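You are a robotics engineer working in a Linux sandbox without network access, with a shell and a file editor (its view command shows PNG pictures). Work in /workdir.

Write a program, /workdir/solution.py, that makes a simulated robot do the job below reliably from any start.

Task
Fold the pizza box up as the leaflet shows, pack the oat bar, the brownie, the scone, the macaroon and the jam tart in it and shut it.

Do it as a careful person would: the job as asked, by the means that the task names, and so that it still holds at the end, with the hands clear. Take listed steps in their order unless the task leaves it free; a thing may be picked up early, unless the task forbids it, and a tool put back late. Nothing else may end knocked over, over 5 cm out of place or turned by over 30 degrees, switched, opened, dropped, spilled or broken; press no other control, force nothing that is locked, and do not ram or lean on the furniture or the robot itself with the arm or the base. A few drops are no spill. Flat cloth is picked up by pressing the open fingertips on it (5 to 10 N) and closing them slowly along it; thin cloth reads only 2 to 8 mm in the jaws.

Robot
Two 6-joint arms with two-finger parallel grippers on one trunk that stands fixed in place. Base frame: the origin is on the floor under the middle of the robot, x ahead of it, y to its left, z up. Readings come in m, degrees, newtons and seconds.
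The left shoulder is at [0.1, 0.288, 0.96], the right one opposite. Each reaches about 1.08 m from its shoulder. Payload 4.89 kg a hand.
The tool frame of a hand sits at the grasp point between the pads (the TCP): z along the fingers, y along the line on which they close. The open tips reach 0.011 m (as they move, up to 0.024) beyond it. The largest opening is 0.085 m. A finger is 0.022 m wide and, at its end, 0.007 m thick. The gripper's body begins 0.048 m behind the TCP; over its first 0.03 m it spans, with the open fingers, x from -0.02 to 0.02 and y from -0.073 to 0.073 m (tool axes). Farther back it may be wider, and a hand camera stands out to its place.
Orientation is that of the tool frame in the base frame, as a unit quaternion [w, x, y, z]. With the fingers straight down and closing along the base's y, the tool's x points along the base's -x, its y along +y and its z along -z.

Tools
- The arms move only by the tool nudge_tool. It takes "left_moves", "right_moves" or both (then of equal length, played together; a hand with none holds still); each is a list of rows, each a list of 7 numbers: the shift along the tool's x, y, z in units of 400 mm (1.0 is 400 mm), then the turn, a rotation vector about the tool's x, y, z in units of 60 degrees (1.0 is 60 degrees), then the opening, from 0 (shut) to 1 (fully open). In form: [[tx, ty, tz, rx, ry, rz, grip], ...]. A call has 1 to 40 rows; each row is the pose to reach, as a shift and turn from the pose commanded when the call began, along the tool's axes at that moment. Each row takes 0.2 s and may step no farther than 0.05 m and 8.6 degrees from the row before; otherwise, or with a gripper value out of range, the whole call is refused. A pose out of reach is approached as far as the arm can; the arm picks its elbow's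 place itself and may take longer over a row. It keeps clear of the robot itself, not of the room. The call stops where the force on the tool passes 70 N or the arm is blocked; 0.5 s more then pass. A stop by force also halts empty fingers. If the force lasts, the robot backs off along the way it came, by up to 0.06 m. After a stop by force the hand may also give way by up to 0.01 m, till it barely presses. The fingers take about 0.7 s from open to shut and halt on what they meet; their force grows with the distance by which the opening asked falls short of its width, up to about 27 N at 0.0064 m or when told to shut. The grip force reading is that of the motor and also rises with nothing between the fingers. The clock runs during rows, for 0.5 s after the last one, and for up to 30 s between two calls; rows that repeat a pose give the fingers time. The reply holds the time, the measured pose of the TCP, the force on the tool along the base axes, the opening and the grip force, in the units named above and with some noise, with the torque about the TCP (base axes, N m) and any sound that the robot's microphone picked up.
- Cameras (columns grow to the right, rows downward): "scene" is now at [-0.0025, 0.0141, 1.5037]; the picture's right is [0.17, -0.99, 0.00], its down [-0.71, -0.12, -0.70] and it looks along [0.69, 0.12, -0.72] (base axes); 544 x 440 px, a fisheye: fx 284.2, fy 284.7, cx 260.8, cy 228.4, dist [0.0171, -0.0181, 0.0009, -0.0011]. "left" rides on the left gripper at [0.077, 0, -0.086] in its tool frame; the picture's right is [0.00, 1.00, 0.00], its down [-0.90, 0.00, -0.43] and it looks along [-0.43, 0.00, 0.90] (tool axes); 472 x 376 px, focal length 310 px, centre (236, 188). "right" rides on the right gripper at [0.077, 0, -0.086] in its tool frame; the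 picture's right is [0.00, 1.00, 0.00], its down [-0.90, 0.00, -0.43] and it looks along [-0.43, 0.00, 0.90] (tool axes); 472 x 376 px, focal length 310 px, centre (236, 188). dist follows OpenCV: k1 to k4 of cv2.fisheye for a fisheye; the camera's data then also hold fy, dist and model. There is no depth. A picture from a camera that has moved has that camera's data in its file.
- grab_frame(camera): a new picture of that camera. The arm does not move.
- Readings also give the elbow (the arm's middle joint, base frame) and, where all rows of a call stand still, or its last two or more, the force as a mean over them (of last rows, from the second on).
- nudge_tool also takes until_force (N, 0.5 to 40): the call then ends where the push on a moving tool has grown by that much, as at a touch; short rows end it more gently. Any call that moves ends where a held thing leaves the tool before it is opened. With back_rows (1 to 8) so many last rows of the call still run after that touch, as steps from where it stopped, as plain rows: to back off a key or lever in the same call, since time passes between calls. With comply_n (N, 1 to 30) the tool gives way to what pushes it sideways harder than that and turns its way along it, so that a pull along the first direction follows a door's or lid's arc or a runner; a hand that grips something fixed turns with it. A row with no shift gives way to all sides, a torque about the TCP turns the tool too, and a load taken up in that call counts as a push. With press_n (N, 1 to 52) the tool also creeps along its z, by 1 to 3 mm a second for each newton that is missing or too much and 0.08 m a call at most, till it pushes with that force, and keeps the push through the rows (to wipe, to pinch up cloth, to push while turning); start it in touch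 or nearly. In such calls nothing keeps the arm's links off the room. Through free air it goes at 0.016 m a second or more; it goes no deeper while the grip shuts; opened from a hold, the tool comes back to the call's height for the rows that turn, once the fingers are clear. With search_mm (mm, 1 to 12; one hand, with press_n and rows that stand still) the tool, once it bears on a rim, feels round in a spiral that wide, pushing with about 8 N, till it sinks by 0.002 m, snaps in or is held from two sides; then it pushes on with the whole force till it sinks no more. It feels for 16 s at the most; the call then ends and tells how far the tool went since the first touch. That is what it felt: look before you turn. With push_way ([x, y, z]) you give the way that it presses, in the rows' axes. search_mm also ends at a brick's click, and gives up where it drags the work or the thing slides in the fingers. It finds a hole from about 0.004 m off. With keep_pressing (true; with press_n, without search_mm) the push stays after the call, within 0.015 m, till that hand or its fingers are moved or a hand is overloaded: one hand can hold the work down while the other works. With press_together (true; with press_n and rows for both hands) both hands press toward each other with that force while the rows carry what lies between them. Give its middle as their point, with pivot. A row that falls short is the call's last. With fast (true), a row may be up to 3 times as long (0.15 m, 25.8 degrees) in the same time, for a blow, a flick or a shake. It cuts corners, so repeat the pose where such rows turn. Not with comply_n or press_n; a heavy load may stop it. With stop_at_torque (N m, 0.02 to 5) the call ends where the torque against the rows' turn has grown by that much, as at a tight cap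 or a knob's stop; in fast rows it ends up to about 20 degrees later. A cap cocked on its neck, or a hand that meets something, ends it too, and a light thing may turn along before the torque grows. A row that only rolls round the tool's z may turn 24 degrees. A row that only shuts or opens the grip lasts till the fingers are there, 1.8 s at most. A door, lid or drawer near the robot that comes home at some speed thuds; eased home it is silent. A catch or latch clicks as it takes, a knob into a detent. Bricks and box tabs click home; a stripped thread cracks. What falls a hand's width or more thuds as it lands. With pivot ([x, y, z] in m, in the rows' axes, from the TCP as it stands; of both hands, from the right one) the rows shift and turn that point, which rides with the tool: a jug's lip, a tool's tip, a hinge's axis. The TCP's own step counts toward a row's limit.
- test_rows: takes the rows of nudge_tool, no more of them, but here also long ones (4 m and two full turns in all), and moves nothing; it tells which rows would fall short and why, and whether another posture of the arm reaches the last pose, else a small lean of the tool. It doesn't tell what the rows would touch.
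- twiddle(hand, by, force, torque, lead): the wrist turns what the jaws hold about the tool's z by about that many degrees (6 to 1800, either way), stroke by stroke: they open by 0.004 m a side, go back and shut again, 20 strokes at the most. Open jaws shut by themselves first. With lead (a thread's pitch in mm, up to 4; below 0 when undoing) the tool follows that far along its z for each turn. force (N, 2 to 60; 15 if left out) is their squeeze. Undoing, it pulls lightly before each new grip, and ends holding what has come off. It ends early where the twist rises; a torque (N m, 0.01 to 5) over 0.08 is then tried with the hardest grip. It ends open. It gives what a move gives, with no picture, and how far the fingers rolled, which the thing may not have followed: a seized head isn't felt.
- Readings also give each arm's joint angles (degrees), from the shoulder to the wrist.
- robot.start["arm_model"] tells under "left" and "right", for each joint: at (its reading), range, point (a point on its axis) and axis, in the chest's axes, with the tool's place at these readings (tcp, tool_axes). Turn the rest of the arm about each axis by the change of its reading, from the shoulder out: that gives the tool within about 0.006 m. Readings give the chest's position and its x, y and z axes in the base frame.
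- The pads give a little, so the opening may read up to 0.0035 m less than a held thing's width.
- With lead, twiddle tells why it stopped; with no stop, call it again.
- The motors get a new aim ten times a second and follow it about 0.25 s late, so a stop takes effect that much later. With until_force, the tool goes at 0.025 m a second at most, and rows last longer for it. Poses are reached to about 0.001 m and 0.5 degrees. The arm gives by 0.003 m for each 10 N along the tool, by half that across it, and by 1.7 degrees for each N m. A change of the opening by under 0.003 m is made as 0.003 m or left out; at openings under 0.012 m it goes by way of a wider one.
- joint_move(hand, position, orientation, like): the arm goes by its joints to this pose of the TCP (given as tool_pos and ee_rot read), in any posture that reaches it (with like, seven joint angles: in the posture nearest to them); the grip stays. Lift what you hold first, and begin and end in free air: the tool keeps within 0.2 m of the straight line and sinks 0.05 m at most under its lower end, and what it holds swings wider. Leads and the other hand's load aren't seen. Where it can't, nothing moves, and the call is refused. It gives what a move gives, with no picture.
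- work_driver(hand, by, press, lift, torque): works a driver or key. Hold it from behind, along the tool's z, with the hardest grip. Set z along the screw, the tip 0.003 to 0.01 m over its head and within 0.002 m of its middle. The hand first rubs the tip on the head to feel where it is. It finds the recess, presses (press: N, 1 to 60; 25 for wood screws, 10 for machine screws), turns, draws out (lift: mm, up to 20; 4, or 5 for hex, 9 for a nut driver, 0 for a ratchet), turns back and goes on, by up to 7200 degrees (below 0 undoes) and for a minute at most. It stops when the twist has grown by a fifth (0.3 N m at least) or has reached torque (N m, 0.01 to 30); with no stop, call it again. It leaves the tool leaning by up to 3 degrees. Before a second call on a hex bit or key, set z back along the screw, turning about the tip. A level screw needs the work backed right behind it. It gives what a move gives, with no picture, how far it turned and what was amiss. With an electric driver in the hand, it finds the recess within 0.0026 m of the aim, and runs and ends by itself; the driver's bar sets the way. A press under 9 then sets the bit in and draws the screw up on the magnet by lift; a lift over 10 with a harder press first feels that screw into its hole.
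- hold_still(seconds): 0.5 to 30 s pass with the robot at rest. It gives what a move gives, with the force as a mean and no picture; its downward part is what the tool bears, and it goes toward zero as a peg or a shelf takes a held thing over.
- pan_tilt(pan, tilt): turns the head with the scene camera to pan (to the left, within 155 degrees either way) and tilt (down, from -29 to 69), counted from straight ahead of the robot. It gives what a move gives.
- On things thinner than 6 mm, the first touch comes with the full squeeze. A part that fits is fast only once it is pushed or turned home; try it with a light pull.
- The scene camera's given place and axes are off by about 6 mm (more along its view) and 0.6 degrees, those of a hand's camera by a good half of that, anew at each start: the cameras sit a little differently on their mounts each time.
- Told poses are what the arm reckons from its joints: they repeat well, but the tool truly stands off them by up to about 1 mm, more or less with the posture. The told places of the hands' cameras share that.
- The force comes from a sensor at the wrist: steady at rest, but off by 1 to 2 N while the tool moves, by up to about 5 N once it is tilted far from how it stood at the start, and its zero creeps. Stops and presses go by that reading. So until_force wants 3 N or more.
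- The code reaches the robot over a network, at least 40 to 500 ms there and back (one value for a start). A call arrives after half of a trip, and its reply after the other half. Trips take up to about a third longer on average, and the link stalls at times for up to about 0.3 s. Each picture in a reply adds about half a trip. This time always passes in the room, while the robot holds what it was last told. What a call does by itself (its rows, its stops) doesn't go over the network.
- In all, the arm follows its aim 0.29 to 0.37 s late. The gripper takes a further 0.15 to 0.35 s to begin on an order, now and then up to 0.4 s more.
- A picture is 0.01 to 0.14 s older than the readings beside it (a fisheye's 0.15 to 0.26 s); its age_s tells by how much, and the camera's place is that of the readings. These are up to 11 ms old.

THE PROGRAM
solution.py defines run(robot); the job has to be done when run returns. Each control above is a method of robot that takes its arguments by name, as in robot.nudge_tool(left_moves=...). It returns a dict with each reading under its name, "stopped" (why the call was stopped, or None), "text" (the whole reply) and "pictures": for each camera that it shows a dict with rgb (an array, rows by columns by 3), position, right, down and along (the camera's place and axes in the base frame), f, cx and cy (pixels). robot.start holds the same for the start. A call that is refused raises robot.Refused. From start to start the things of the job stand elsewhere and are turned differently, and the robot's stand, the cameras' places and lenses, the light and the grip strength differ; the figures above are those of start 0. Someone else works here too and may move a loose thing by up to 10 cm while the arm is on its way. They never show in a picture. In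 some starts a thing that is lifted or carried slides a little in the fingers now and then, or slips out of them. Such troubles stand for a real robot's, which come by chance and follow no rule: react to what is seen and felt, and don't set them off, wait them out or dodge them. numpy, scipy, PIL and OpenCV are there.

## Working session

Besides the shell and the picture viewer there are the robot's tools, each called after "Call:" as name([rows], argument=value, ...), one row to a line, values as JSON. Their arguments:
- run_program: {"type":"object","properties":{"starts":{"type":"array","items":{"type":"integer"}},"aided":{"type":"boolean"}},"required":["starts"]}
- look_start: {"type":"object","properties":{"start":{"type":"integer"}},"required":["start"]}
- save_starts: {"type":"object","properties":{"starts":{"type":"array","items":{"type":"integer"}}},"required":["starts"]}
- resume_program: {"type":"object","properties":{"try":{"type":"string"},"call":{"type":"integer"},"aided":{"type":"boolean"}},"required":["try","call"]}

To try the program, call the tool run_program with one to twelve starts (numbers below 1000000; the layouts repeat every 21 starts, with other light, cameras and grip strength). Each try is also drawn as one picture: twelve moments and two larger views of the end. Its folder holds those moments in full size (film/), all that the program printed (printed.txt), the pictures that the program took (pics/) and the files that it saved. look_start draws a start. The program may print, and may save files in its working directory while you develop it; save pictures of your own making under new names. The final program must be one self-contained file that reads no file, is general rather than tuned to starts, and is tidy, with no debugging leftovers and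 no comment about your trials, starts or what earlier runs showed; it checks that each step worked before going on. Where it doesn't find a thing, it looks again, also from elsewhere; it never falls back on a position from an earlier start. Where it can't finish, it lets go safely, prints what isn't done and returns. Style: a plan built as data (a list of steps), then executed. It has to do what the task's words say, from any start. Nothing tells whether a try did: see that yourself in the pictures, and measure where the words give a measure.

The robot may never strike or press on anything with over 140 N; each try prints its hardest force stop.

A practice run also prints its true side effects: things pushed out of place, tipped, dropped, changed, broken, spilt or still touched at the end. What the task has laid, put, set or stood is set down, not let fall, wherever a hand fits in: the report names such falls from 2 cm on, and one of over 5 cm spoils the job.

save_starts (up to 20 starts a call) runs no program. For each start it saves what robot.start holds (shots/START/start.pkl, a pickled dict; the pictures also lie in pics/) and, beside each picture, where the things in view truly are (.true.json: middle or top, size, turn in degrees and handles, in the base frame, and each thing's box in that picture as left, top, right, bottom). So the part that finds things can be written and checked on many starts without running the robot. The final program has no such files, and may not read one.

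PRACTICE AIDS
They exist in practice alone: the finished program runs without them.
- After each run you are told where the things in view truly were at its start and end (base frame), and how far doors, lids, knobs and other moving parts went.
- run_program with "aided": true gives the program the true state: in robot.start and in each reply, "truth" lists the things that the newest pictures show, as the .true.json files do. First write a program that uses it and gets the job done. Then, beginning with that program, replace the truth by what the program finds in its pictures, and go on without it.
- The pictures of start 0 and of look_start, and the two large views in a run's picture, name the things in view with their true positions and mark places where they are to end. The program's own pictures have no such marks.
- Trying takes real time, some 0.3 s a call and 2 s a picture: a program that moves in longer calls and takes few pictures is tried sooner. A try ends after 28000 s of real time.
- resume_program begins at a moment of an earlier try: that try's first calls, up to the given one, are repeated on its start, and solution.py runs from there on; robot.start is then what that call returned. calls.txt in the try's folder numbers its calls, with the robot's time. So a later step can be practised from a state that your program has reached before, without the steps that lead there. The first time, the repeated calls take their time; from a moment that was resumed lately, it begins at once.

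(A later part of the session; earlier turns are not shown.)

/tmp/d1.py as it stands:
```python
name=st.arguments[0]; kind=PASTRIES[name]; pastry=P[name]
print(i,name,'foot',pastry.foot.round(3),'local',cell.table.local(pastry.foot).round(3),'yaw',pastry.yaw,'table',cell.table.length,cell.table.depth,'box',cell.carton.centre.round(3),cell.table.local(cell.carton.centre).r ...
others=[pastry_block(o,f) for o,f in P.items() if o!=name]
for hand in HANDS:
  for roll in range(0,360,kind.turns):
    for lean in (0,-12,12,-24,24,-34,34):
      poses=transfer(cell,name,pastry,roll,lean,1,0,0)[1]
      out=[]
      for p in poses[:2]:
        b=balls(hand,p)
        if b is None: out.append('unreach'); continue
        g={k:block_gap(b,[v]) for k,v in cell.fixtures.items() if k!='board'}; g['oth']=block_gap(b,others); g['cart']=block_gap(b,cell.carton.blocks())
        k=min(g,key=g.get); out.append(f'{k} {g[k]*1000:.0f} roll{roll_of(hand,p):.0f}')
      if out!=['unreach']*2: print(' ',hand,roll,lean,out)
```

```bash
cd /workdir && cat src/d_fold.py
```

```text
# ---------------------------------------------------------------- folding the tray

GIVE = 0.00036     # how far the arm yields sideways, in m for each N
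KEEPS = 0.59       # the share of a fold that stays once the card has sprung back
FLIPS = (1, -1)


def finger_axes(out, outward, sideways, flip):
    """Tool axes that turn the shut fingers' narrow side toward a crease, and their cost."""
    z = -Z - out * math.tan(math.radians(outward)) - cross(Z, out) * math.tan(math.radians(sideways))
    return axes(z, flip * out), 0.0004 * abs(outward) + 0.0003 * abs(sideways)


def lift_edge(cell, name, alongs, spots, to=55):
    """Pry a flat panel off the table: push on its edge toward the crease and take it up by friction."""
    rig, length = cell.rig, PANELS[name].length

    def stroke(carton, along, *lean):
        crease, out, _ = carton.crease(name, along)
        R, cost = finger_axes(out, *lean)
        sideways = cross(Z, out)
        edge = crease + out * length - Z * CARD / 2 - sideways * (R[:, 2] @ sideways) * tip_depth(0)
        pose = Pose(edge + out * tip_reach(R, -out) + Z * tip_reach(R, -Z), R)
        return 2 * cost + 0.001 * alongs.index(along), [
            pose.shifted(0.008 * out + 0.08 * Z), pose.shifted(0.008 * out), pose.shifted(length * (swing(out, Z, to)[0] - out))]

    hand, _, poses = cell.together(stroke, [alongs, (0, -8, 5), (0, -12, 12, -24, 24, -34, 34), FLIPS], spots,
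                                   with_children(name), [{name: to}])
    out = cell.carton.crease(name)[1]

    def along_arc(start, radius, angles, **options):
        rig.move(hand, [start.shifted(radius * (swing(out, Z, a)[0] - out)) for a in angles], **options)
        return (rig.force(hand) - idle) @ swing(out, Z, angles[-1])[0]

    for below in (0.005, 0.0, 0.005, 0.0):
        rig.move(hand, [poses[1].shifted(0.006 * Z)], step=0.025)
        if rig.shift(hand, -0.011 * Z, step=0.001, until_force=4):
            rig.shift(hand, 0.0004 * Z, dwell=1)
        else:
            rig.shift(hand, (0.005 - below) * Z, dwell=1)
        idle = rig.force(hand)
        if not rig.shift(hand, -0.016 * out, step=0.001, until_force=4):
            raise Failed(f"the edge of the {name} was not felt")
        rig.shift(hand, -13 * GIVE * out - 0.0012 * Z, step=0.002, dwell=2)
        push = (rig.force(hand) - idle) @ out
        rig.shift(hand, -(17 - push) * GIVE * out, step=0.002, dwell=2)
        start = rig.aim[hand]
        radius = length - (rig.place(hand) - start.p) @ out
        borne = along_arc(start, radius, (5, 11, 18, 25), dwell=1)
        note("pried", name, hand, round(push, 1), round(borne, 1))
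        if borne > 3:
            more = max(14 - borne, 0) * GIVE
            borne = along_arc(start.shifted(-more * out), radius - more, np.linspace(30, to, 6), dwell=7)
            note("lifted", round(borne, 1))
        rig.shift(hand, 0.025 * out + 0.005 * Z, step=0.02)
        if borne > 3:
            cell.rise(hand)
            cell.carton = cell.carton.folded({name: 20})
            return
        rig.settle(hand)
    raise Failed(f"the {name} did not come up with the finger")


def behind_panel(R, crease, out, length, angle, lap, table):
    """The pose in which the shut fingers bear on the outer face of a panel that stands at this angle."""
    away, face = swing(out, Z, angle)
    up, along = -R[:, 2], cross(Z, out)
    up = unit(up - along * (up @ along))
    point = crease + length * away - face * CARD / 2 - lap * (up if up @ face > 0 else away)
    corners = tip_corners(R)
    p = point - corners[np.argmax(corners @ (face - out if angle < 90 else face))]
    p -= along * ((p + R[:, 2] * tip_depth(0) - crease) @ along)
    p[2] = max(p[2], table + CARD / 2 + tip_reach(R, -Z))
    return Pose(p, R)


def push_over(cell, name, alongs, spots, to):
    """Push a lifted panel well past the upright and keep it there, so that it springs back to about upright."""
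    rig, begin = cell.rig, np.clip(cell.carton.angles[name] - 12, 8, 45)

    def arc(carton, along, R, angles):
        crease, out, _ = carton.crease(name, along)
        return [behind_panel(R, crease, out, PANELS[name].length, a, 0.01, cell.top) for a in angles]

    def stroke(carton, along, *lean):
        out = carton.crease(name)[1]
        R, cost = finger_axes(out, *lean)
        poses = arc(carton, along, R, (begin, 60, 90, 115, to))
        first = poses[0].shifted(0.008 * out)
        return cost + 0.001 * alongs.index(along), [first.shifted(0.075 * Z), first, *poses, poses[2].shifted(0.05 * Z)]

    hand, (along, *_), poses = cell.together(stroke, [alongs, (0, -12, 15, 28), (0, -15, 15, -28, 28), FLIPS], spots,
                                             with_children(name), either(name, 60, 90, 115, to))
    idle = rig.force(hand)
    rig.move(hand, [poses[1], *arc(cell.carton, along, poses[0].R, np.arange(to, begin, -5)[::-1])], step=0.02, dwell=1)
    borne = np.linalg.norm(rig.force(hand) - idle)
    note("pushed", name, hand, round(borne, 1))
    probe(cell)
    rig.wait(9)
    rig.move(hand, arc(cell.carton, along, poses[0].R, np.arange(to, 69, -8)), step=0.025)
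    cell.rise(hand)
    cell.carton = cell.carton.folded({name: KEEPS * (to - 4) if borne > 1.8 else 0})


def fold_up(cell, name, alongs, spots, rest, least):
    """Fold a panel that lies on the table so that it comes to rest at an angle, and no lower than least."""
    to = 4 + rest / KEEPS
    for _ in range(3):
        if cell.carton.angles[name] < 12:
            lift_edge(cell, name, alongs, spots)
        push_over(cell, name, alongs, spots, to)
        cell.look(focus=(0, np.clip(spots[0][1], -0.16, 0)), watch=either(name, 68, 50, 20, 0))
        if cell.carton.angles[name] > least:
            return
        to = min(to + min(rest - cell.carton.angles[name], 4) / KEEPS, 166)
    raise Failed(f"the {name} does not stay up")


def fold_ear(cell, name, spots, to):
    """Pinch an ear from above and turn it about its crease."""
    rig, side, now = cell.rig, PANELS[name].parent, cell.carton.angles[name]

    def pinch(carton, angle, flip, lean, grip=0.0, over=0.0):
        upright = carton.folded({side: np.clip(carton.angles[side], 86, 89.5)})
        crease, out, inner = upright.crease(name)
        up, away = upright.plate(side)[2], swing(out, inner, angle)[0]
        wrist = swing(up, away, lean)[0]
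        return Pose(crease + 0.038 * away + (0.013 + over) * up + tip_depth(0) * wrist, axes(-wrist, flip * away), grip)

    def stroke(carton, *grasp):
        return 0.0008 * abs(grasp[1]), [pinch(carton, now, *grasp, 0.55, 0.045), pinch(carton, now, *grasp, 0.55),
                                        *(pinch(carton, a, *grasp) for a in (45, 80, 115, to)),
                                        pinch(carton, 92, *grasp, 0.25, 0.045)]

    hand, grasp, poses = cell.together(stroke, [FLIPS, (0, -8, 8, -16, 16)], spots, with_children(side),
                                       either(name, now, 90, to))
    if rig.move(hand, [poses[1]], step=0.005, until_force=6):
        raise Failed(f"the fingers came down on the {name}")
    rig.grip(hand, 0)
    if not 0.001 < rig.width(hand) < 0.006:
        raise Failed(f"the {name} is not between the fingers")
    rig.move(hand, [pinch(cell.carton, a, *grasp) for a in np.linspace(now, to, 20)])
    note("ear", name, hand, rig.width(hand), rig.force(hand))
    probe(cell)
    rig.wait(9)
    held = 0.001 < rig.width(hand) < 0.006
    rig.move(hand, [pinch(cell.carton, a, *grasp) for a in np.linspace(to, 92, 9)])
    rig.grip(hand, 0.25)
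    rig.move(hand, [poses[-1]], step=0.025)
    if not held:
        raise Failed(f"the {name} slipped out of the fingers")
    cell.carton = cell.carton.folded({name: KEEPS * to})


def wall_state(wall, roll):
    return {"front wall": wall, "wall top": roll / 3, "inner wall": roll * 2 / 3}


FRONT = [*with_children("front wall"), "near front ear", "far front ear"]


def raise_front(cell, spots):
    """Get under the inner wall, stand the front wall up against the ears and start the roll."""
    rig = cell.rig
    states = [(0, 16), (10, 20), (20, 22), (35, 24), (50, 25), (65, 25), (80, 25), (90, 30), (91, 50), (91, 70), (91, 90)]
    if cell.carton.angles["inner wall"] < 12:
        lift_edge(cell, "inner wall", (0,), spots)

    def arc(carton, R):
        return [behind_panel(R, carton.folded(wall_state(wall, roll)).crease("inner wall")[0], carton.y,
                             PANELS["inner wall"].length, wall + roll, 0.012, cell.top) for wall, roll in states]

    def stroke(carton, outward, *lean):
        R, cost = finger_axes(carton.y, outward, *lean)
        poses = arc(carton, R)
        first = poses[0].shifted(0.012 * carton.y)
        return cost - 0.0008 * outward, [first.shifted(0.08 * Z), first, *poses[::2], poses[-1].shifted(0.06 * Z)]

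    hand, _, poses = cell.together(stroke, [(22, 10), (0, -15, 15, -28, 28), FLIPS], spots, FRONT,
                                   [wall_state(*state) for state in states[::3]])
    way, idle = arc(cell.carton, poses[0].R), rig.force(hand)
    rig.move(hand, [poses[1]], step=0.025)
    rig.move(hand, way, step=0.006, dwell=1)
    borne = np.linalg.norm(rig.force(hand) - idle)
    note("front", hand, round(borne, 1))
    probe(cell)
    rig.move(hand, [*way[-2:3:-1], way[4].shifted(0.02 * cell.carton.y + 0.03 * Z)], step=0.02)
    cell.rise(hand)
    if borne < 2:
        raise Failed("the front wall was not felt")
    cell.carton = cell.carton.folded(wall_state(49, 36))


def top_press(carton, x, lean, back, roll):
    """A push down on the top of the front wall with the shut fingertips."""
    R = axes(turn(carton.x, back) @ leaning(carton.x, lean), turn(Z, roll) @ carton.y)
    corners = tip_corners(R)
    lowest = corners[corners[:, 2] < corners[:, 2].min() + 0.004].mean(0)
    pose = Pose(carton.at(x, 0.092, 0.05) - lowest * [1, 1, 0] + Z * tip_reach(R, -Z), R)
    return 0.0001 * abs(lean) + 0.0004 * abs(back) + 0.002 * (roll % 180 > 0), [pose.shifted(0.05 * Z), pose]


def roll_wall(cell, spots):
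    """Roll the inner wall over with one finger while the other backs the front wall, squeeze it and click it home."""
    rig, wide = cell.rig, 0.47

    def astride(carton, R, x, y, z, grip):
        """Fingers on both sides of the front wall, the outer pad at y and the tips at height z."""
        tips = carton.at(x, y - grip * STROKE / 2, z)
        return Pose(tips - carton.x * (R[:, 2] @ carton.x) * tip_depth(grip) + Z * tip_reach(R, -Z, grip), R, grip)

    def on_inner_wall(carton, R, x, wall, roll):
        point, _, away, face = carton.folded(wall_state(wall, roll)).plate("inner wall")
        touch = point + 0.032 * away - face * CARD / 2 - carton.centre
        return astride(carton, R, x, touch @ carton.y + 0.007 + wide * STROKE, touch[2], wide)

    def presses(hand, pinch):
        """The other hand's pushes on the wall's top that keep clear of this hand's pinch."""
        body = balls(hand, pinch)
        gaps = [(score, option, ball_gap(swept, body)) for score, option, swept in tops[OTHER[hand]]]
        return sorted(((score + 1.5 * min(gap, ROOMY), option) for score, option, gap in gaps if gap > 0.005),
                      key=lambda entry: -entry[0])

    def stroke(carton, x, lean, flip):
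        R = axes(leaning(carton.x, lean), flip * carton.x)
        first = on_inner_wall(carton, R, x, 45, 40).shifted(0.01 * carton.y)
        pinch = astride(carton, R, x, 0.099, 0.013, 0.14)
        helped = [presses(hand, pinch) for hand in HANDS if roll_of(hand, pinch) is not None]
        cost = 0.0005 * abs(lean) - min((found[0][0] if found else -1 for found in helped), default=-1)
        return cost, [first.shifted(0.03 * Z), first, on_inner_wall(carton, R, x, 90, 70),
                      astride(carton, R, x, 0.0995, 0.026, wide), pinch]

    places = [x for x in (-0.07, -0.048, 0.048, 0.07) if cell.table.local(cell.carton.at(x, 0.09))[0] > 0.005]
    tops = {hand: cell.rank(cell.options(top_press, [places, (0, -15, 15, -28, 28, -40, 40), (0, -10, 10), (0, 90, 180, 270)],
                                         [hand]), []) for hand in HANDS}
    hand, (x, _, _), poses = cell.together(stroke, [(0.04, 0.02, -0.02), (0, -12, 12), FLIPS], spots, FRONT,
                                           [wall_state(90, 90)])
    carton, R, helpers = cell.carton, poses[0].R, presses(hand, poses[-1])
    if not helpers:
        raise Failed("the other hand cannot get at the wall's top")
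    rig.move(hand, [poses[1], *(on_inner_wall(carton, R, x, *s) for s in ((55, 50), (70, 55), (85, 60), (90, 70)))], step=0.008)
    rig.move(hand, [astride(carton, R, x, 0.0995, z, wide) for z in (0.055, 0.026)], step=0.003, dwell=2)
    rig.move(hand, [astride(carton, R, x, 0.099, 0.026, grip) for grip in np.linspace(wide, 0.14, 22)], dwell=4)
    rig.move(hand, [poses[-1]], step=0.004)
    rig.grip(hand, 0)
    note("rolled", hand, x, rig.width(hand), rig.force(hand))
    probe(cell)
    cell.carton = carton.folded(wall_state(90, 180))
    try:
        if not 0.007 < rig.width(hand) < 0.012:
            raise Failed("the inner wall did not roll over")
        click_home(cell, hand, helpers[0][1].choice)
    except Failed:
        cell.carton = carton.folded(wall_state(51, 100))
        raise
    finally:
        rig.grip(hand, 0.4)
        cell.rise(hand)
    walls = ("near side", "far side", "near front ear", "far front ear", *with_children("front wall"))
    cell.carton = carton.folded(dict.fromkeys(walls, 90.0))


def click_home(cell, pinching, choice):
    """Push the top of the pinched front wall down until its tabs are in their slots."""
    rig, hand, clicks = cell.rig, OTHER[pinching], cell.rig.clicks
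    above, pose = top_press(cell.carton, *choice)[1]
    cell.let_go()
    cell.join(hand, above)
    rig.move(hand, [pose.shifted(0.008 * Z)], step=0.02)
    for grip, newtons in ((0, 30), (0, 50), (0.125, 52), (0.125, 15), (0, 52), (0.125, 52)):
        rig.grip(pinching, grip, dwell=2)
        rig.press(hand, newtons, keep_pressing=True)
        note("top", grip, newtons, rig.place(hand)[2] - pose.p[2], rig.width(pinching), rig.clicks - clicks)
        if rig.clicks >= clicks + 2:
            break
    probe(cell)
    rig.shift(hand, 0.05 * Z, step=0.015)
    if rig.clicks < clicks + 2:
        raise Failed("the tabs did not click home")
```

```bash
cd /workdir && cat src/f_pack.py; ls runs | tail -50; cat tools/resume.py tools/d1.py tools/t1.py tools/m2.py
```

```text
# ---------------------------------------------------------------- packing

class Kind(NamedTuple):
    size: tuple      # length, width, height
    turns: int       # it looks the same every so many degrees
    top: tuple       # the outline that shows from above: its height and size as shares, and how domed it is
    looks: tuple     # within that outline: ranges of hue, colourfulness and brightness, and the least grain
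    sure: float      # the least score at which it counts as seen
    slot: tuple      # its place on the box's base
    heading: int     # how its length is turned there, so that the fingers have room beside it
    squeeze: float   # by how much the fingers shut on it: enough to hold it, too little to dent it


PASTRIES = {
    "oat bar": Kind((0.066, 0.036, 0.02), 180, (0.9, 0.97, 0), ((39, 56), (0.26, 0.48), (0.33, 1.05), 0.015), 0.42,
                    (0.0, -0.056), 0, 0.004),
    "brownie": Kind((0.046, 0.046, 0.024), 90, (0.9, 0.925, 0), ((-25, 16), (0.018, 0.08), (0.13, 0.75), 0.018), 0.3,
                    (0.002, -0.006), 90, 0.003),
    "scone": Kind((0.05, 0.05, 0.025), 30, (0.67, 0.99, 0.3), ((32, 44), (0.21, 0.39), (0.34, 0.95), 0.018), 0.46,
                  (-0.053, 0.003), 0, 0.0042),
    "macaroon": Kind((0.044, 0.044, 0.026), 30, (0.42, 0.98, 0.9), ((49, 85), (0.15, 0.31), (0.45, 1.1), 0.045), 0.28,
                     (0.055, 0.003), 0, 0.0031),
    "jam tart": Kind((0.049, 0.049, 0.02), 30, (0.9, 0.775, 0), ((-25, 3), (0.08, 0.45), (0.12, 1.15), 0.0), 0.3,
                     (0.0, 0.051), 90, 0.0045),
}
SHADOW = 0.6     # how much of the light is left close under the hand
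BOARD = 0.01
WOOD = ((18, 30), (0.08, 0.19), (0.2, 0.6), 0.0)


class Pastry(NamedTuple):
    foot: np.ndarray
    yaw: float


def pastry_block(name, pastry):
    length, width, height = PASTRIES[name].size
    centre = pastry.foot + height / 2 * Z
    if PASTRIES[name].turns < 90:
        return Block(centre, np.eye(3), np.zeros(3), width / 2)
    return Block(centre, turn(Z, pastry.yaw), np.array([length, width, height]) / 2)


def likeness(view, looks, light=1.0):
    """For each pixel, from 0 to 1: how well its looks keep within these ranges."""
    hue, colourful, bright, grain = looks
    low, high = np.float32([hue, *np.log(np.array([colourful, bright]) * (light, 1)), (grain * light, 1)]).T
    beyond = (view.looks - np.clip(view.looks, low, high)) / np.float32([4, 0.16, 0.2, 0.01])
    return 1 / (1 + (beyond ** 2).sum(-1))


def top_outline(kind, pastry, eye):
    """Points all over, just inside and just outside the outline that a pastry shows to an eye, seen from its foot."""
    height, size, domed = kind.top
    rays = np.array([swing(X, Y, bearing)[0] for bearing in range(3, 360, 6)])
    halves = np.array(kind.size) * size / 2 + np.array([-0.0018, 0.0018])[:, None, None]
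    inside, outside = rays / np.linalg.norm(rays / halves, np.inf if kind.turns >= 90 else 2, axis=2, keepdims=True)
    rings = np.array([inside * np.resize([0.25, 0.45, 0.65, 0.8], (len(rays), 1)), inside, outside])
    facing = cv2.Rodrigues(domed * cross(Z, unit(eye - pastry.foot)))[0]
    return rings @ (facing @ turn(Z, pastry.yaw)).T + height * kind.size[2] * Z


def fit_pastry(view, kind, alike, foot):
    """The place near a guess where a pastry's outline lies on edges with its looks inside, and how well it does."""
    best = (-1.0, Pastry(foot, 0.0))
    for pitch, reach, yaws in ((0.002, 0.01, np.arange(0, kind.turns, 6)), (0.0005, 0.002, np.arange(-4, 5))):
        guess, best = best[1], (-1.0, None)
        feet = grid(guess.foot, X, (reach, reach), pitch).reshape(-1, 3)
        for yaw in guess.yaw + (yaws if kind.turns >= 90 else np.zeros(1)):
            rings = top_outline(kind, Pastry(foot, yaw), view.place)
            core, inside, outside = (view.pixels(feet[:, None] + ring) for ring in rings)
            change = view.at(inside, view.shades) - view.at(outside, view.shades)
            step = np.linalg.norm(uniform_filter1d(change, 5, axis=1, mode="wrap"), axis=-1)
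            support = step / np.hypot(step, 1) * np.sqrt(view.at(inside, alike))
            scores = 0.6 * support.mean(1) + 0.4 * uniform_filter1d(support, 12, mode="wrap").min(1)
            scores *= view.at(core, alike).mean(1) ** 0.7
            if scores.max() > best[0]:
                best = (scores.max(), Pastry(feet[scores.argmax()], yaw))
    return best


def rate_pastries(view, table, carton, board):
    """Patches of a view that look like a pastry, each with how well its outline fits; the likeliest first."""
    pitch, top = 0.003, table.corner[2]
    points = grid(table.corner + table.R @ (table.depth / 2, table.length / 2, 0.028), table.inward,
                  (table.depth / 2 + 0.02, table.length / 2), pitch)
    pixels, seen = view.pixels(points), view.sees(points) & (np.linalg.norm(points - view.place, axis=-1) < 0.42)
    radius = np.linalg.norm(grid(np.zeros(3), X, (0.045, 0.045), pitch), axis=-1)
    core, ring = (mask / mask.sum() for mask in (np.maximum(0.027 - np.maximum(radius, 0.015), 0), abs(radius - 0.04) < 0.006))
    wood = cv2.filter2D(view.at(pixels, likeness(view, WOOD)), -1, ring)
    whole, rated = grown(seen, -6) & (table.local(points)[..., 0] < table.depth - 0.02), []
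    for name, kind in PASTRIES.items():
        alike = likeness(view, kind.looks)
        scores = cv2.filter2D(view.at(pixels, alike), -1, core - 0.5 * ring) * whole
        for _ in range(3):
            k = np.unravel_index(scores.argmax(), scores.shape)
            if scores[k] < 0.2:
                break
            on_board = wood[k] > 0.4 or (np.abs((points[k] - board.centre) @ board.R) < board.half)[:2].all()
            floor = top + (CARD if carton.contains(points[k]) else BOARD * on_board)
            ray = points[k] - view.place
            foot = view.place + ray * (floor + 0.8 * kind.size[2] - view.place[2]) / ray[2]
            score, pastry = fit_pastry(view, kind, alike, np.array([*foot[:2], floor]))
            if shows(view, name, pastry):
                rated.append((score, name, pastry))
            scores[np.linalg.norm(points - points[k], axis=-1) < 0.03] = 0
    return sorted(rated, key=lambda entry: -entry[0])


def shows(view, name, pastry):
    return view.sees(pastry.foot + top_outline(PASTRIES[name], pastry, view.place)[-1]).mean() > 0.9


def spot_pastries(cell, hand):
    """Bring the pastries' places up to date from where a hand is. Returns those that it sees."""
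    view, found = cell.view(hand), {}
    for score, name, pastry in rate_pastries(view, cell.table, cell.carton, cell.fixtures["board"]):
        apart = all(np.linalg.norm(pastry.foot - other.foot) > 0.03 for other in found.values())
        if score > PASTRIES[name].sure and apart and name not in found:
            found[name] = pastry
    probe_pastries(cell, found)
    cell.pastries = {name: pastry for name, pastry in cell.pastries.items() if not shows(view, name, pastry)} | found
    return found


def search_from(cell, place):
    """The pastries seen from a fresh viewpoint over a place."""
    for _, option, body in cell.viewpoints(HANDS, np.array([*place[:2], cell.top + 0.02]), 0.3):
        now = cell.rig.aim[option.hand]
        if np.linalg.norm(now.p - option.poses[0].p) > 0.04 or degrees_between(now.R, option.poses[0].R) > 40:
            cell.make_way(option.hand, body)
            cell.travel(option.hand, option.poses[0])
            return spot_pastries(cell, option.hand)
    return {}


def seek(cell, name):
    """Look for a pastry where it was last, then on the board, in the box and all along the table."""
    table = cell.table
    places = [cell.pastries[name].foot] * 2 if name in cell.pastries else []
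    places += [cell.fixtures["board"].centre, cell.carton.centre] * 2
    places += [table.corner + table.R @ (depth, along, 0) for along in np.arange(table.length - 0.18, 0.3, -0.2)
               for depth in (0.12, 0.3)]
    for place in places:
        if name in search_from(cell, place):
            return cell.pastries[name]
    raise Failed(f"the {name} was not found")


def twist(kind, degrees):
    """A turn of a pastry, less what leaves its shape the same."""
    return (degrees + kind.turns / 2) % kind.turns - kind.turns / 2 if kind.turns >= 90 else 0.0


def rim(name, pastry):
    """Points round a pastry at half its height, as balls of no size."""
    kind = PASTRIES[name]
    ring = top_outline(kind._replace(top=(0.5, 1, 0)), pastry, pastry.foot + Z)[1:].mean(0)
    return np.c_[pastry.foot + ring, np.zeros(len(ring))]


def room_to_walls(carton, points):
    return 0.09 - np.abs((points[:, :3] - carton.at(0, -0.003)) @ np.stack([carton.x, carton.y], 1)).max()


def packed_blocks(cell):
    return [pastry_block(name, Pastry(cell.carton.at(*place), cell.carton.yaw + yaw))
            for name, (place, yaw) in cell.packed.items()]


def free_slots(cell, name):
    """Places in the box that leave a pastry room; the nearest to its own slot first."""
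    kind, carton, rated, slots = PASTRIES[name], cell.carton, [], []
    own, blocks = carton.at(*kind.slot, CARD), packed_blocks(cell)
    points = rim(name, Pastry(own, carton.yaw + kind.heading))
    for shift in grid(np.zeros(3), carton.x, (0.12, 0.12), 0.003).reshape(-1, 3):
        moved = points + (*shift, 0)
        room = room_to_walls(carton, moved) - 0.003
        room = room if room < 0 else min(room, block_gap(moved, blocks))
        if room > 0.003:
            rated.append((min(room, 0.006) - 0.3 * np.linalg.norm(shift), own + shift))
    for _, slot in sorted(rated, key=lambda entry: -entry[0]):
        if all(np.linalg.norm(slot - other) > 0.02 for other in slots):
            slots.append(slot)
    return slots[:5]


def transfer(cell, name, pastry, slot, roll, lean, ease, flip, unwind, detour):
    """The cost and the poses of taking a pastry to a slot: above it, round it, the carry, in the slot, above that.
    On the way the wrist may ease its lean, so that the pastry is set down on one edge first."""
    kind, carton = PASTRIES[name], cell.carton
    lengthwise = roll % kind.turns
    length, width = kind.size[1::-1] if lengthwise else kind.size[:2]
    grip, slot = width / STROKE, slot + length / 2 * math.sin(math.radians(ease)) * Z
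    x, y = swing(X, Y, pastry.yaw + roll)
    R = axes(leaning(x, lean), x)
    tips = -R[:, 2] * tip_depth(grip) - 0.006 * math.tan(math.radians(lean)) * x
    offset = tips * [1, 1, 0] + (0.002 + tip_reach(R, -Z, grip)) * Z
    spin = (carton.yaw + kind.heading + 90 - 90 * flip - pastry.yaw - roll + lengthwise + 180) % 360 - 180
    spin -= unwind * 360 * np.sign(spin)
    stops = np.array([pastry.foot, pastry.foot + detour * level(slot - pastry.foot), slot])
    stops[:, 2] = slot[2] + 0.061
    carry = []
    for t in np.linspace(0, 1, 7):
        share = max(1.5 * t - 0.5, 0) if detour else t
        turned = turn(Z, spin * share) @ turn(y, -math.copysign(ease * share, lean))
        foot = np.array([np.interp(t, (0, 1 / 3 if detour else 0, 1), column) for column in stops.T])
        carry.append(Pose(foot + turned @ offset, turned @ R, grip))
    take = Pose(pastry.foot + offset, R, min(1.0, grip + 0.018 / STROKE))
    put = Pose(slot + turned @ offset, turned @ R, grip + 0.007 / STROKE)
    cost = 0.0002 * abs(lean) + 0.0005 * ease + 0.00001 * abs(spin) + 0.01 * detour + 0.00002 * lengthwise
    return cost, [take.shifted(0.08 * Z), take, *carry, put, put.shifted(0.085 * Z)]


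def go_to_pastry(cell, name, slots):
    """Choose a slot and a way of taking the pastry there, and bring that hand over the pastry."""
    kind, pastry = PASTRIES[name], cell.pastries[name]
    loose = [pastry_block(other, found) for other, found in cell.pastries.items() if other != name and other not in cell.packed]
    choices = [range(0, 360, min(kind.turns, 90)), (0, -12, 12, -24, 24, -34, 34, -43, 43), (0, 12, 22), FLIPS, (0, 1), (0, 0.15)]
    for slot in slots:
        with contextlib.suppress(OutOfReach):
            return cell.alone(lambda _, *choice: transfer(cell, name, pastry, *choice), [[slot], *choices],
                              cell.carton.blocks() + packed_blocks(cell) + loose, without=["board"])
    raise OutOfReach(f"the fingers have no room to take the {name} to a free place")


def lower(rig, hand, pose, **options):
    """Let a hand gently down into a pose. Returns whether it got there, or nearly."""
    rig.move(hand, [pose.shifted(0.034 * Z)], step=0.015, **options)
    rig.move(hand, [pose], step=0.002, until_force=3.5, **options)
    note("down", rig.place(hand) - pose.p, rig.force(hand))
    return rig.place(hand)[2] < pose.p[2] + 0.01


def move_pastry(cell, name, slots):
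    """Take a pastry to one of the slots, or back where it was if that goes wrong. Returns the slot."""
    rig, kind, pastry = cell.rig, PASTRIES[name], cell.pastries[name]
    hand, choice, _, _ = go_to_pastry(cell, name, slots)
    view = cell.view(hand)
    score, near = fit_pastry(view, kind, likeness(view, kind.looks, SHADOW), pastry.foot)
    turned = twist(kind, near.yaw - pastry.yaw)
    note("pack", name, hand, choice[1:], round(score, 2), near.foot - pastry.foot, turned)
    if score < 0.9 * kind.sure or np.linalg.norm(near.foot - pastry.foot) > 0.007 or abs(turned) > 10:
        raise Failed(f"the {name} is not where it was")
    pastry = Pastry((pastry.foot + near.foot) / 2, pastry.yaw + turned / 2)
    above, take, *carry, put, _ = transfer(cell, name, pastry, *choice)[1]
    top_face = view.pixels(pastry.foot + top_outline(kind, pastry, take.p + take.R @ CAMERA_PLACE)[0] + rig.aim[hand].p - take.p)

    def still_held():
        if rig.grip_force(hand) < 0.6:
            view = cell.view(hand)
            seen = view.at(top_face[None], likeness(view, kind.looks, SHADOW)).mean()
            note("held?", seen)
            if seen < 0.35:
                raise Slipped(f"the {name} is not between the fingers")

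    def set_down(pose):
        if not lower(rig, hand, pose, check=still_held):
            raise Failed(f"something is in the way of the {name}")
        rig.grip(hand, pose.grip, dwell=2)
        rig.shift(hand, 0.09 * Z, step=0.02)

    rig.move(hand, [above])
    if not lower(rig, hand, take):
        raise Failed(f"the fingers came down on the {name}")
    rig.grip(hand, carry[0].grip - kind.squeeze / STROKE, dwell=4)
    rig.trail[hand].clear()
    try:
        for part in (carry[:1], carry[1:]):
            rig.move(hand, part, step=0.02, check=still_held)
            still_held()
        probe(cell, hand)
        cell.glance("scene")
        set_down(put)
    except Slipped:
        raise
    except Failed:
        rig.move(hand, [pose for pose in reversed(rig.trail[hand]) if pose.p[2] > carry[0].p[2] - 0.005], step=0.02, check=still_held)
        set_down(take)
        raise
    finally:
        rig.trail[hand].clear()
        cell.pastries[name] = Pastry(np.array([*rig.place(hand)[:2], cell.top]), 0.0)
    return choice[0]


def lies_in_box(cell, name, pastry):
    return room_to_walls(cell.carton, rim(name, pastry)) > -0.005


def pack(cell, name):
    """Set a pastry down in a free place in the box. One that comes to lie elsewhere in it is put right once, if it can be."""
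    cell.packed.pop(name, None)
    head_view(cell, cell.carton.centre)
    pastry, slots = seek(cell, name), free_slots(cell, name)
    for attempt in range(3):
        inside = lies_in_box(cell, name, pastry)
        if inside and (attempt > 1 or slots and np.linalg.norm(pastry.foot - slots[0]) < 0.007):
            break
        try:
            slots = [move_pastry(cell, name, slots)]
        except OutOfReach:
            if inside:
                break
            raise
        cell.look()
        pastry = seek(cell, name)
    if not lies_in_box(cell, name, pastry):
        raise Failed(f"the {name} does not come to lie in the box")
    carton = cell.carton
    cell.packed[name] = (np.stack([carton.x, carton.y, Z]) @ (pastry.foot - carton.centre), pastry.yaw - carton.yaw)


def count_pastries(cell):
    """See each pastry in the box, and pack again any that is not."""
    missing = list(PASTRIES)
    for _ in range(3):
        found = search_from(cell, cell.carton.centre) if missing else {}
        missing = [name for name in missing if name not in found or not lies_in_box(cell, name, found[name])]
    for name in missing:
        pack(cell, name)
042_start20
043_start31
044_start20
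045_start20
046_start20
047_start2
047_start3
047_start4
047_start5
047_start6
048_start5
049_start5
050_start14
050_start5
051_start105
051_start106
051_start108
051_start110
051_start111
051_start112
051_start113
051_start114
051_start116
051_start119
051_start121
051_start125
052_start0
052_start1
052_start10
052_start105
052_start106
052_start110
052_start111
052_start18
052_start2
052_start4
052_start5
052_start6
053_start0
053_start1
053_start10
053_start105
053_start106
053_start110
053_start111
053_start18
053_start2
053_start4
053_start5
053_start6
"""resume.py RUN 'step prefix' ['last step prefix'] [extra.py]: builds solution.py that goes on from that step."""
import sys,os,pickle,base64,subprocess
sys.path.insert(0,'/workdir/tools'); os.chdir('/workdir'); subprocess.run('./build.sh')
from lg import *
run,pre=sys.argv[1:3]; last=sys.argv[3] if len(sys.argv)>3 else ''
name=lambda p:[s.says for s in S.PLAN if s.says.startswith(p)][0]
f=f'runs/{run}/snaps.pkl'
if os.path.exists(f):
    d=[v for k,v in pickle.load(open(f,'rb')).items() if k.startswith(pre)][0]
else:
    L=log(run); k=[i for i,e in enumerate(L) if e['step'].startswith(pre)][0]; e=L[k]
    calls=[l.split() for l in open(f'runs/{run}/calls.txt')]; grabs=[int(c[0]) for c in calls if c[-1]=='grab_frame']
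    d=dict(carton=e['carton'],table=e['table'],fixtures=e['fixtures'],pastries=e['pastries'],mounts={x['camera']:x['mount'] for x in L},call=grabs[k-1]-1 if k>8 else 26,
           lens={x['camera']:{a:b for a,b in x['picture'].items() if a!='rgb'} for x in L})
d['step']=name(os.environ.get('AS',pre))
open('src/res.py','w').write(f"import pickle,base64\nRESUME=pickle.loads(base64.b64decode({base64.b64encode(pickle.dumps(d))!r}))\nONLY={last and name(last)!r}\n"+(open(sys.argv[4]).read() if len(sys.argv)>4 else ''))
subprocess.run(['./build.sh','res.py']); print('try',run,'call',d['call'])
"""d1.py RUN step : diagnose team() for a snapshot"""
import sys; sys.path.insert(0,'/workdir/tools')
from mock import *
import pickle
S=load(); run,pre=sys.argv[1:3]; i=int(run.split('start')[1])
d=[v for k,v in pickle.load(open(f'/workdir/runs/{run}/snaps.pkl','rb')).items() if k.startswith(pre)][0]
r=Mock(i%21); cell=S.Cell(r); S.restore(cell,d); X,Y,Z=np.eye(3)
print(cell.carton.centre,cell.carton.yaw,{k:round(v) for k,v in cell.carton.angles.items() if v},cell.table,cell.holder)
for k,b in cell.fixtures.items(): print(k,cell.table.local(b.centre).round(3),b.half.round(3),b.rounding)
def team(self,options,spots,moving,states):
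    passed=[b for s in states for b in self.carton.folded(s).blocks()]
    for o in options:
        bs=S.sweep(o.hand,o.poses)
        print(o.hand,o.choice,None if bs is None else round(min(self.room_gap(b,self.carton.blocks(without=moving)) for b in bs),4),[None if S.roll_of(o.hand,p) is None else round(S.roll_of(o.hand,p)) for p in o.poses])
    strokes=self.rank(options,self.carton.blocks(without=moving))
    for sc,o,sw in strokes:
        holds=self.rank(self.holds(S.OTHER[o.hand],spots),passed)
        print(o.hand,o.choice,len(holds),sorted([round(S.ball_gap(sw,b),4) for _,_,b in holds])[-5:])
    raise SystemExit
S.Cell.team=team
st=[s for s in S.PLAN if s.says.startswith(pre)][0]; st.action(cell,*st.arguments)
import sys; sys.path.insert(0,'/workdir/tools')
from lg import *
for run in sys.argv[1:]:
    L=log(run); print('--',run); cur={}
    for k,e in enumerate(L):
        now={S.SHORT[n]:e['truth'][t]['now'] for n,t in S.NAMES.items() if t in e['truth']}
        cur.update(now)
        if e['step'].startswith('shut') and 'lid' in now and 'watch' in e: print(k,e['t'],' '.join(f"{a}{'' if a in now else '?'}={cur.get(a)}" for a in('bw','lid','nwg','fwg','flap','ns','fs','nbe','fbe','wt')))
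"""Kinematic dry run of the whole plan: real scene picture for the room, perfect looks."""
import sys; sys.path.insert(0,'/workdir/tools')
from mock import *
from cam import truth
import io,contextlib
def go(i,verbose):
    S=load(); X,Y,Z=np.eye(3); r=Mock(i); T=truth(i); S.TRUTH.update(T)
    arms0=np.vstack([S.balls(h,S.Rig(r).aim[h]) for h in S.HANDS]); scene=S.View('scene',r.start['pictures']['scene'],arms0,np.zeros(8))
    b=T['pizza box']; true=S.Carton([*b['centre'][:2],0.74],(b['yaw'])%360-180)
    S.head_view=lambda cell,p:scene; S.search_carton=lambda *a:(0.2,true)
    S.fit_carton=lambda c,*a,**k:(c,[]); S.Cell.view=lambda s,c:scene; S.likeness=lambda *a:None; S.note=lambda *a:None
    ft=S.find_table
    def table(v,c):
        t=ft(v,c); L=max(t.length,1.18) if i%21 in(3,16,17,19,14) else t.length
        if i%21==3: return S.Table(t.corner+t.R[:,1]*(t.length+0.1-1.18),t.inward,1.18,t.depth)
        return t._replace(length=L)
    S.find_table=table; S.feel_table=(lambda f:lambda c:(f(c),0.74)[1])(S.feel_table)
    counts=[]
    def fit(s,view,watch):
        h=s.last; v=s.foresee(h,s.rig.aim[h]); a,b=s.telling(s.carton,v,S.contour(s.carton,v)); counts.append((int(a.sum()),int(b.sum()))); return True
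    S.Cell.fit=fit; S.Cell.glance=lambda s,h:None
    tr=S.Cell.travel
    def travel(s,h,g): s.last=h; tr(s,h,g)
    S.Cell.travel=travel
    P={n:S.Pastry(np.array([*T[n]['centre'][:2],0.75]),T[n]['yaw']) for n in S.PASTRIES}
    def spot(cell,h): cell.pastries=dict(P); return P
    S.spot_pastries=spot; S.fit_pastry=lambda v,k,a,f:(1,[p for p in P.values() if np.allclose(p.foot,f)][0]); S.Rig.grip_force=lambda s,h:2; S.probe=lambda *a:None; mp=S.move_pastry
    def move_pastry(cell,n,sl):
        s=mp(cell,n,sl); k=S.PASTRIES[n]; P[n]=S.Pastry(s,cell.carton.yaw+k.heading); d=np.linalg.norm(s-cell.carton.at(*k.slot,0.003))
        if d>0.001: print(i,n,'slot off',d)
        return s
    S.move_pastry=move_pastry
    nudge=r.nudge_tool
    def nud(until_force=None,**k):
        rows=k.get('left_moves') or k.get('right_moves'); h='left' if 'left_moves' in k else 'right'
        fn=[f.function for f in __import__('inspect').stack(0)[1:5]]
        touch=until_force and ('lift_edge' in fn or 'feel_table' in fn) and 'together' not in fn and 'hold' not in fn
        z0=r.P[h][0].copy(); out=nudge(until_force=until_force if touch else None,**k)
        if not k.get('press_n'):
            f=np.array([0,0,0.])
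            if fn[0]=='move' and fn[1] in ('along_arc','push_over','raise_front','raise_lid') and not touch and (fn[1]!='raise_lid' or len(rows)>15): f=np.array([0,0,9.])
            r.f[h]=list(f); out=r.read(out['stopped'])
        elif k['press_n']>=50: out['text']='heard: click, click'
        elif k['press_n']==22: r.P[h][0]=r.P[h][0]-0.005*Z; out=r.read()
        if 'roll_wall' in fn: out[h+'_gripper_width']=0.0092
        out[h+'_finger_force']=3
        return out
    r.nudge_tool=nud
    info=[]; team=S.Cell.team
    def team2(s,*a):
        o,hold,body=team(s,*a); sw=np.vstack(S.sweep(o.hand,o.poses)); info.append(f"{o.hand[0]}{o.choice}{'H' if hold else 'k'}{S.ball_gap(sw,body)*1000:.0f}"); return o,hold,body
    S.Cell.team=team2; alone=S.Cell.alone
    def alone2(s,st,ch,blocks=(),without=()):
        o=alone(s,st,ch,blocks,without); g=min(s.room_gap(b,blocks,without) for b in S.sweep(o.hand,o.poses)); info.append(f"{o.hand[0]}{o.choice[-6:]}g{g*1000:.0f}"); return o
    S.Cell.alone=alone2
    cell=S.Cell(r); t0=time.time()
    import os; J=os.environ.get('JIT'); rng=np.random.default_rng(int(J or 0)*100+i)
    if J:
        fb=S.find_board; db=np.r_[rng.uniform(-0.012,0.012,2),0]; S.find_board=lambda *a:(lambda b:b._replace(centre=b.centre+db))(fb(*a))
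    import os,pickle
    FROM=os.environ.get('FROM'); f=f'/tmp/m2_{i}.pkl'; snaps=pickle.load(open(f,'rb')) if FROM else {}
    for st in S.PLAN:
        if FROM:
            if not st.says.startswith(FROM): continue
            FROM=None; d,PP,P0=snaps[st.says]; S.restore(cell,d); r.P=PP; cell.rig.reading=r.read(); P.update({k:S.Pastry(*v) for k,v in P0.items()})
            if os.environ.get('DIAG'): exec(open(os.environ['DIAG']).read(),{**vars(S),'cell':cell,'S':S,'P':P,'st':st,'i':i}); return
        import copy; snaps[st.says]=(S.snapshot(cell),copy.deepcopy(r.P),{k:tuple(v) for k,v in P.items()}); pickle.dump(snaps,open(f,'wb'))
        t1=time.time(); info.clear(); n=len(counts)
        try: st.action(cell,*st.arguments)
        except S.Failed as e: print(i,'FAILED',st.says,e,info); return
        if J and st.action is S.slide: cell.carton=cell.carton.placed(cell.carton.centre+np.r_[rng.uniform(-0.005,0.005,2),0],cell.carton.yaw+rng.uniform(-1.5,1.5))
        if verbose: print(f"T{r.t:.0f} cpu{time.time()-t1:.1f}",st.says,*info,counts[n:])
    print(i,'ok sim',round(r.t),'calls',r.n,'cpu',round(time.time()-t0),'looks',len(counts),'weakest',sorted(counts,key=min)[:3])
for a in sys.argv[1:]: go(int(a.rstrip('v')),a.endswith('v'))
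```

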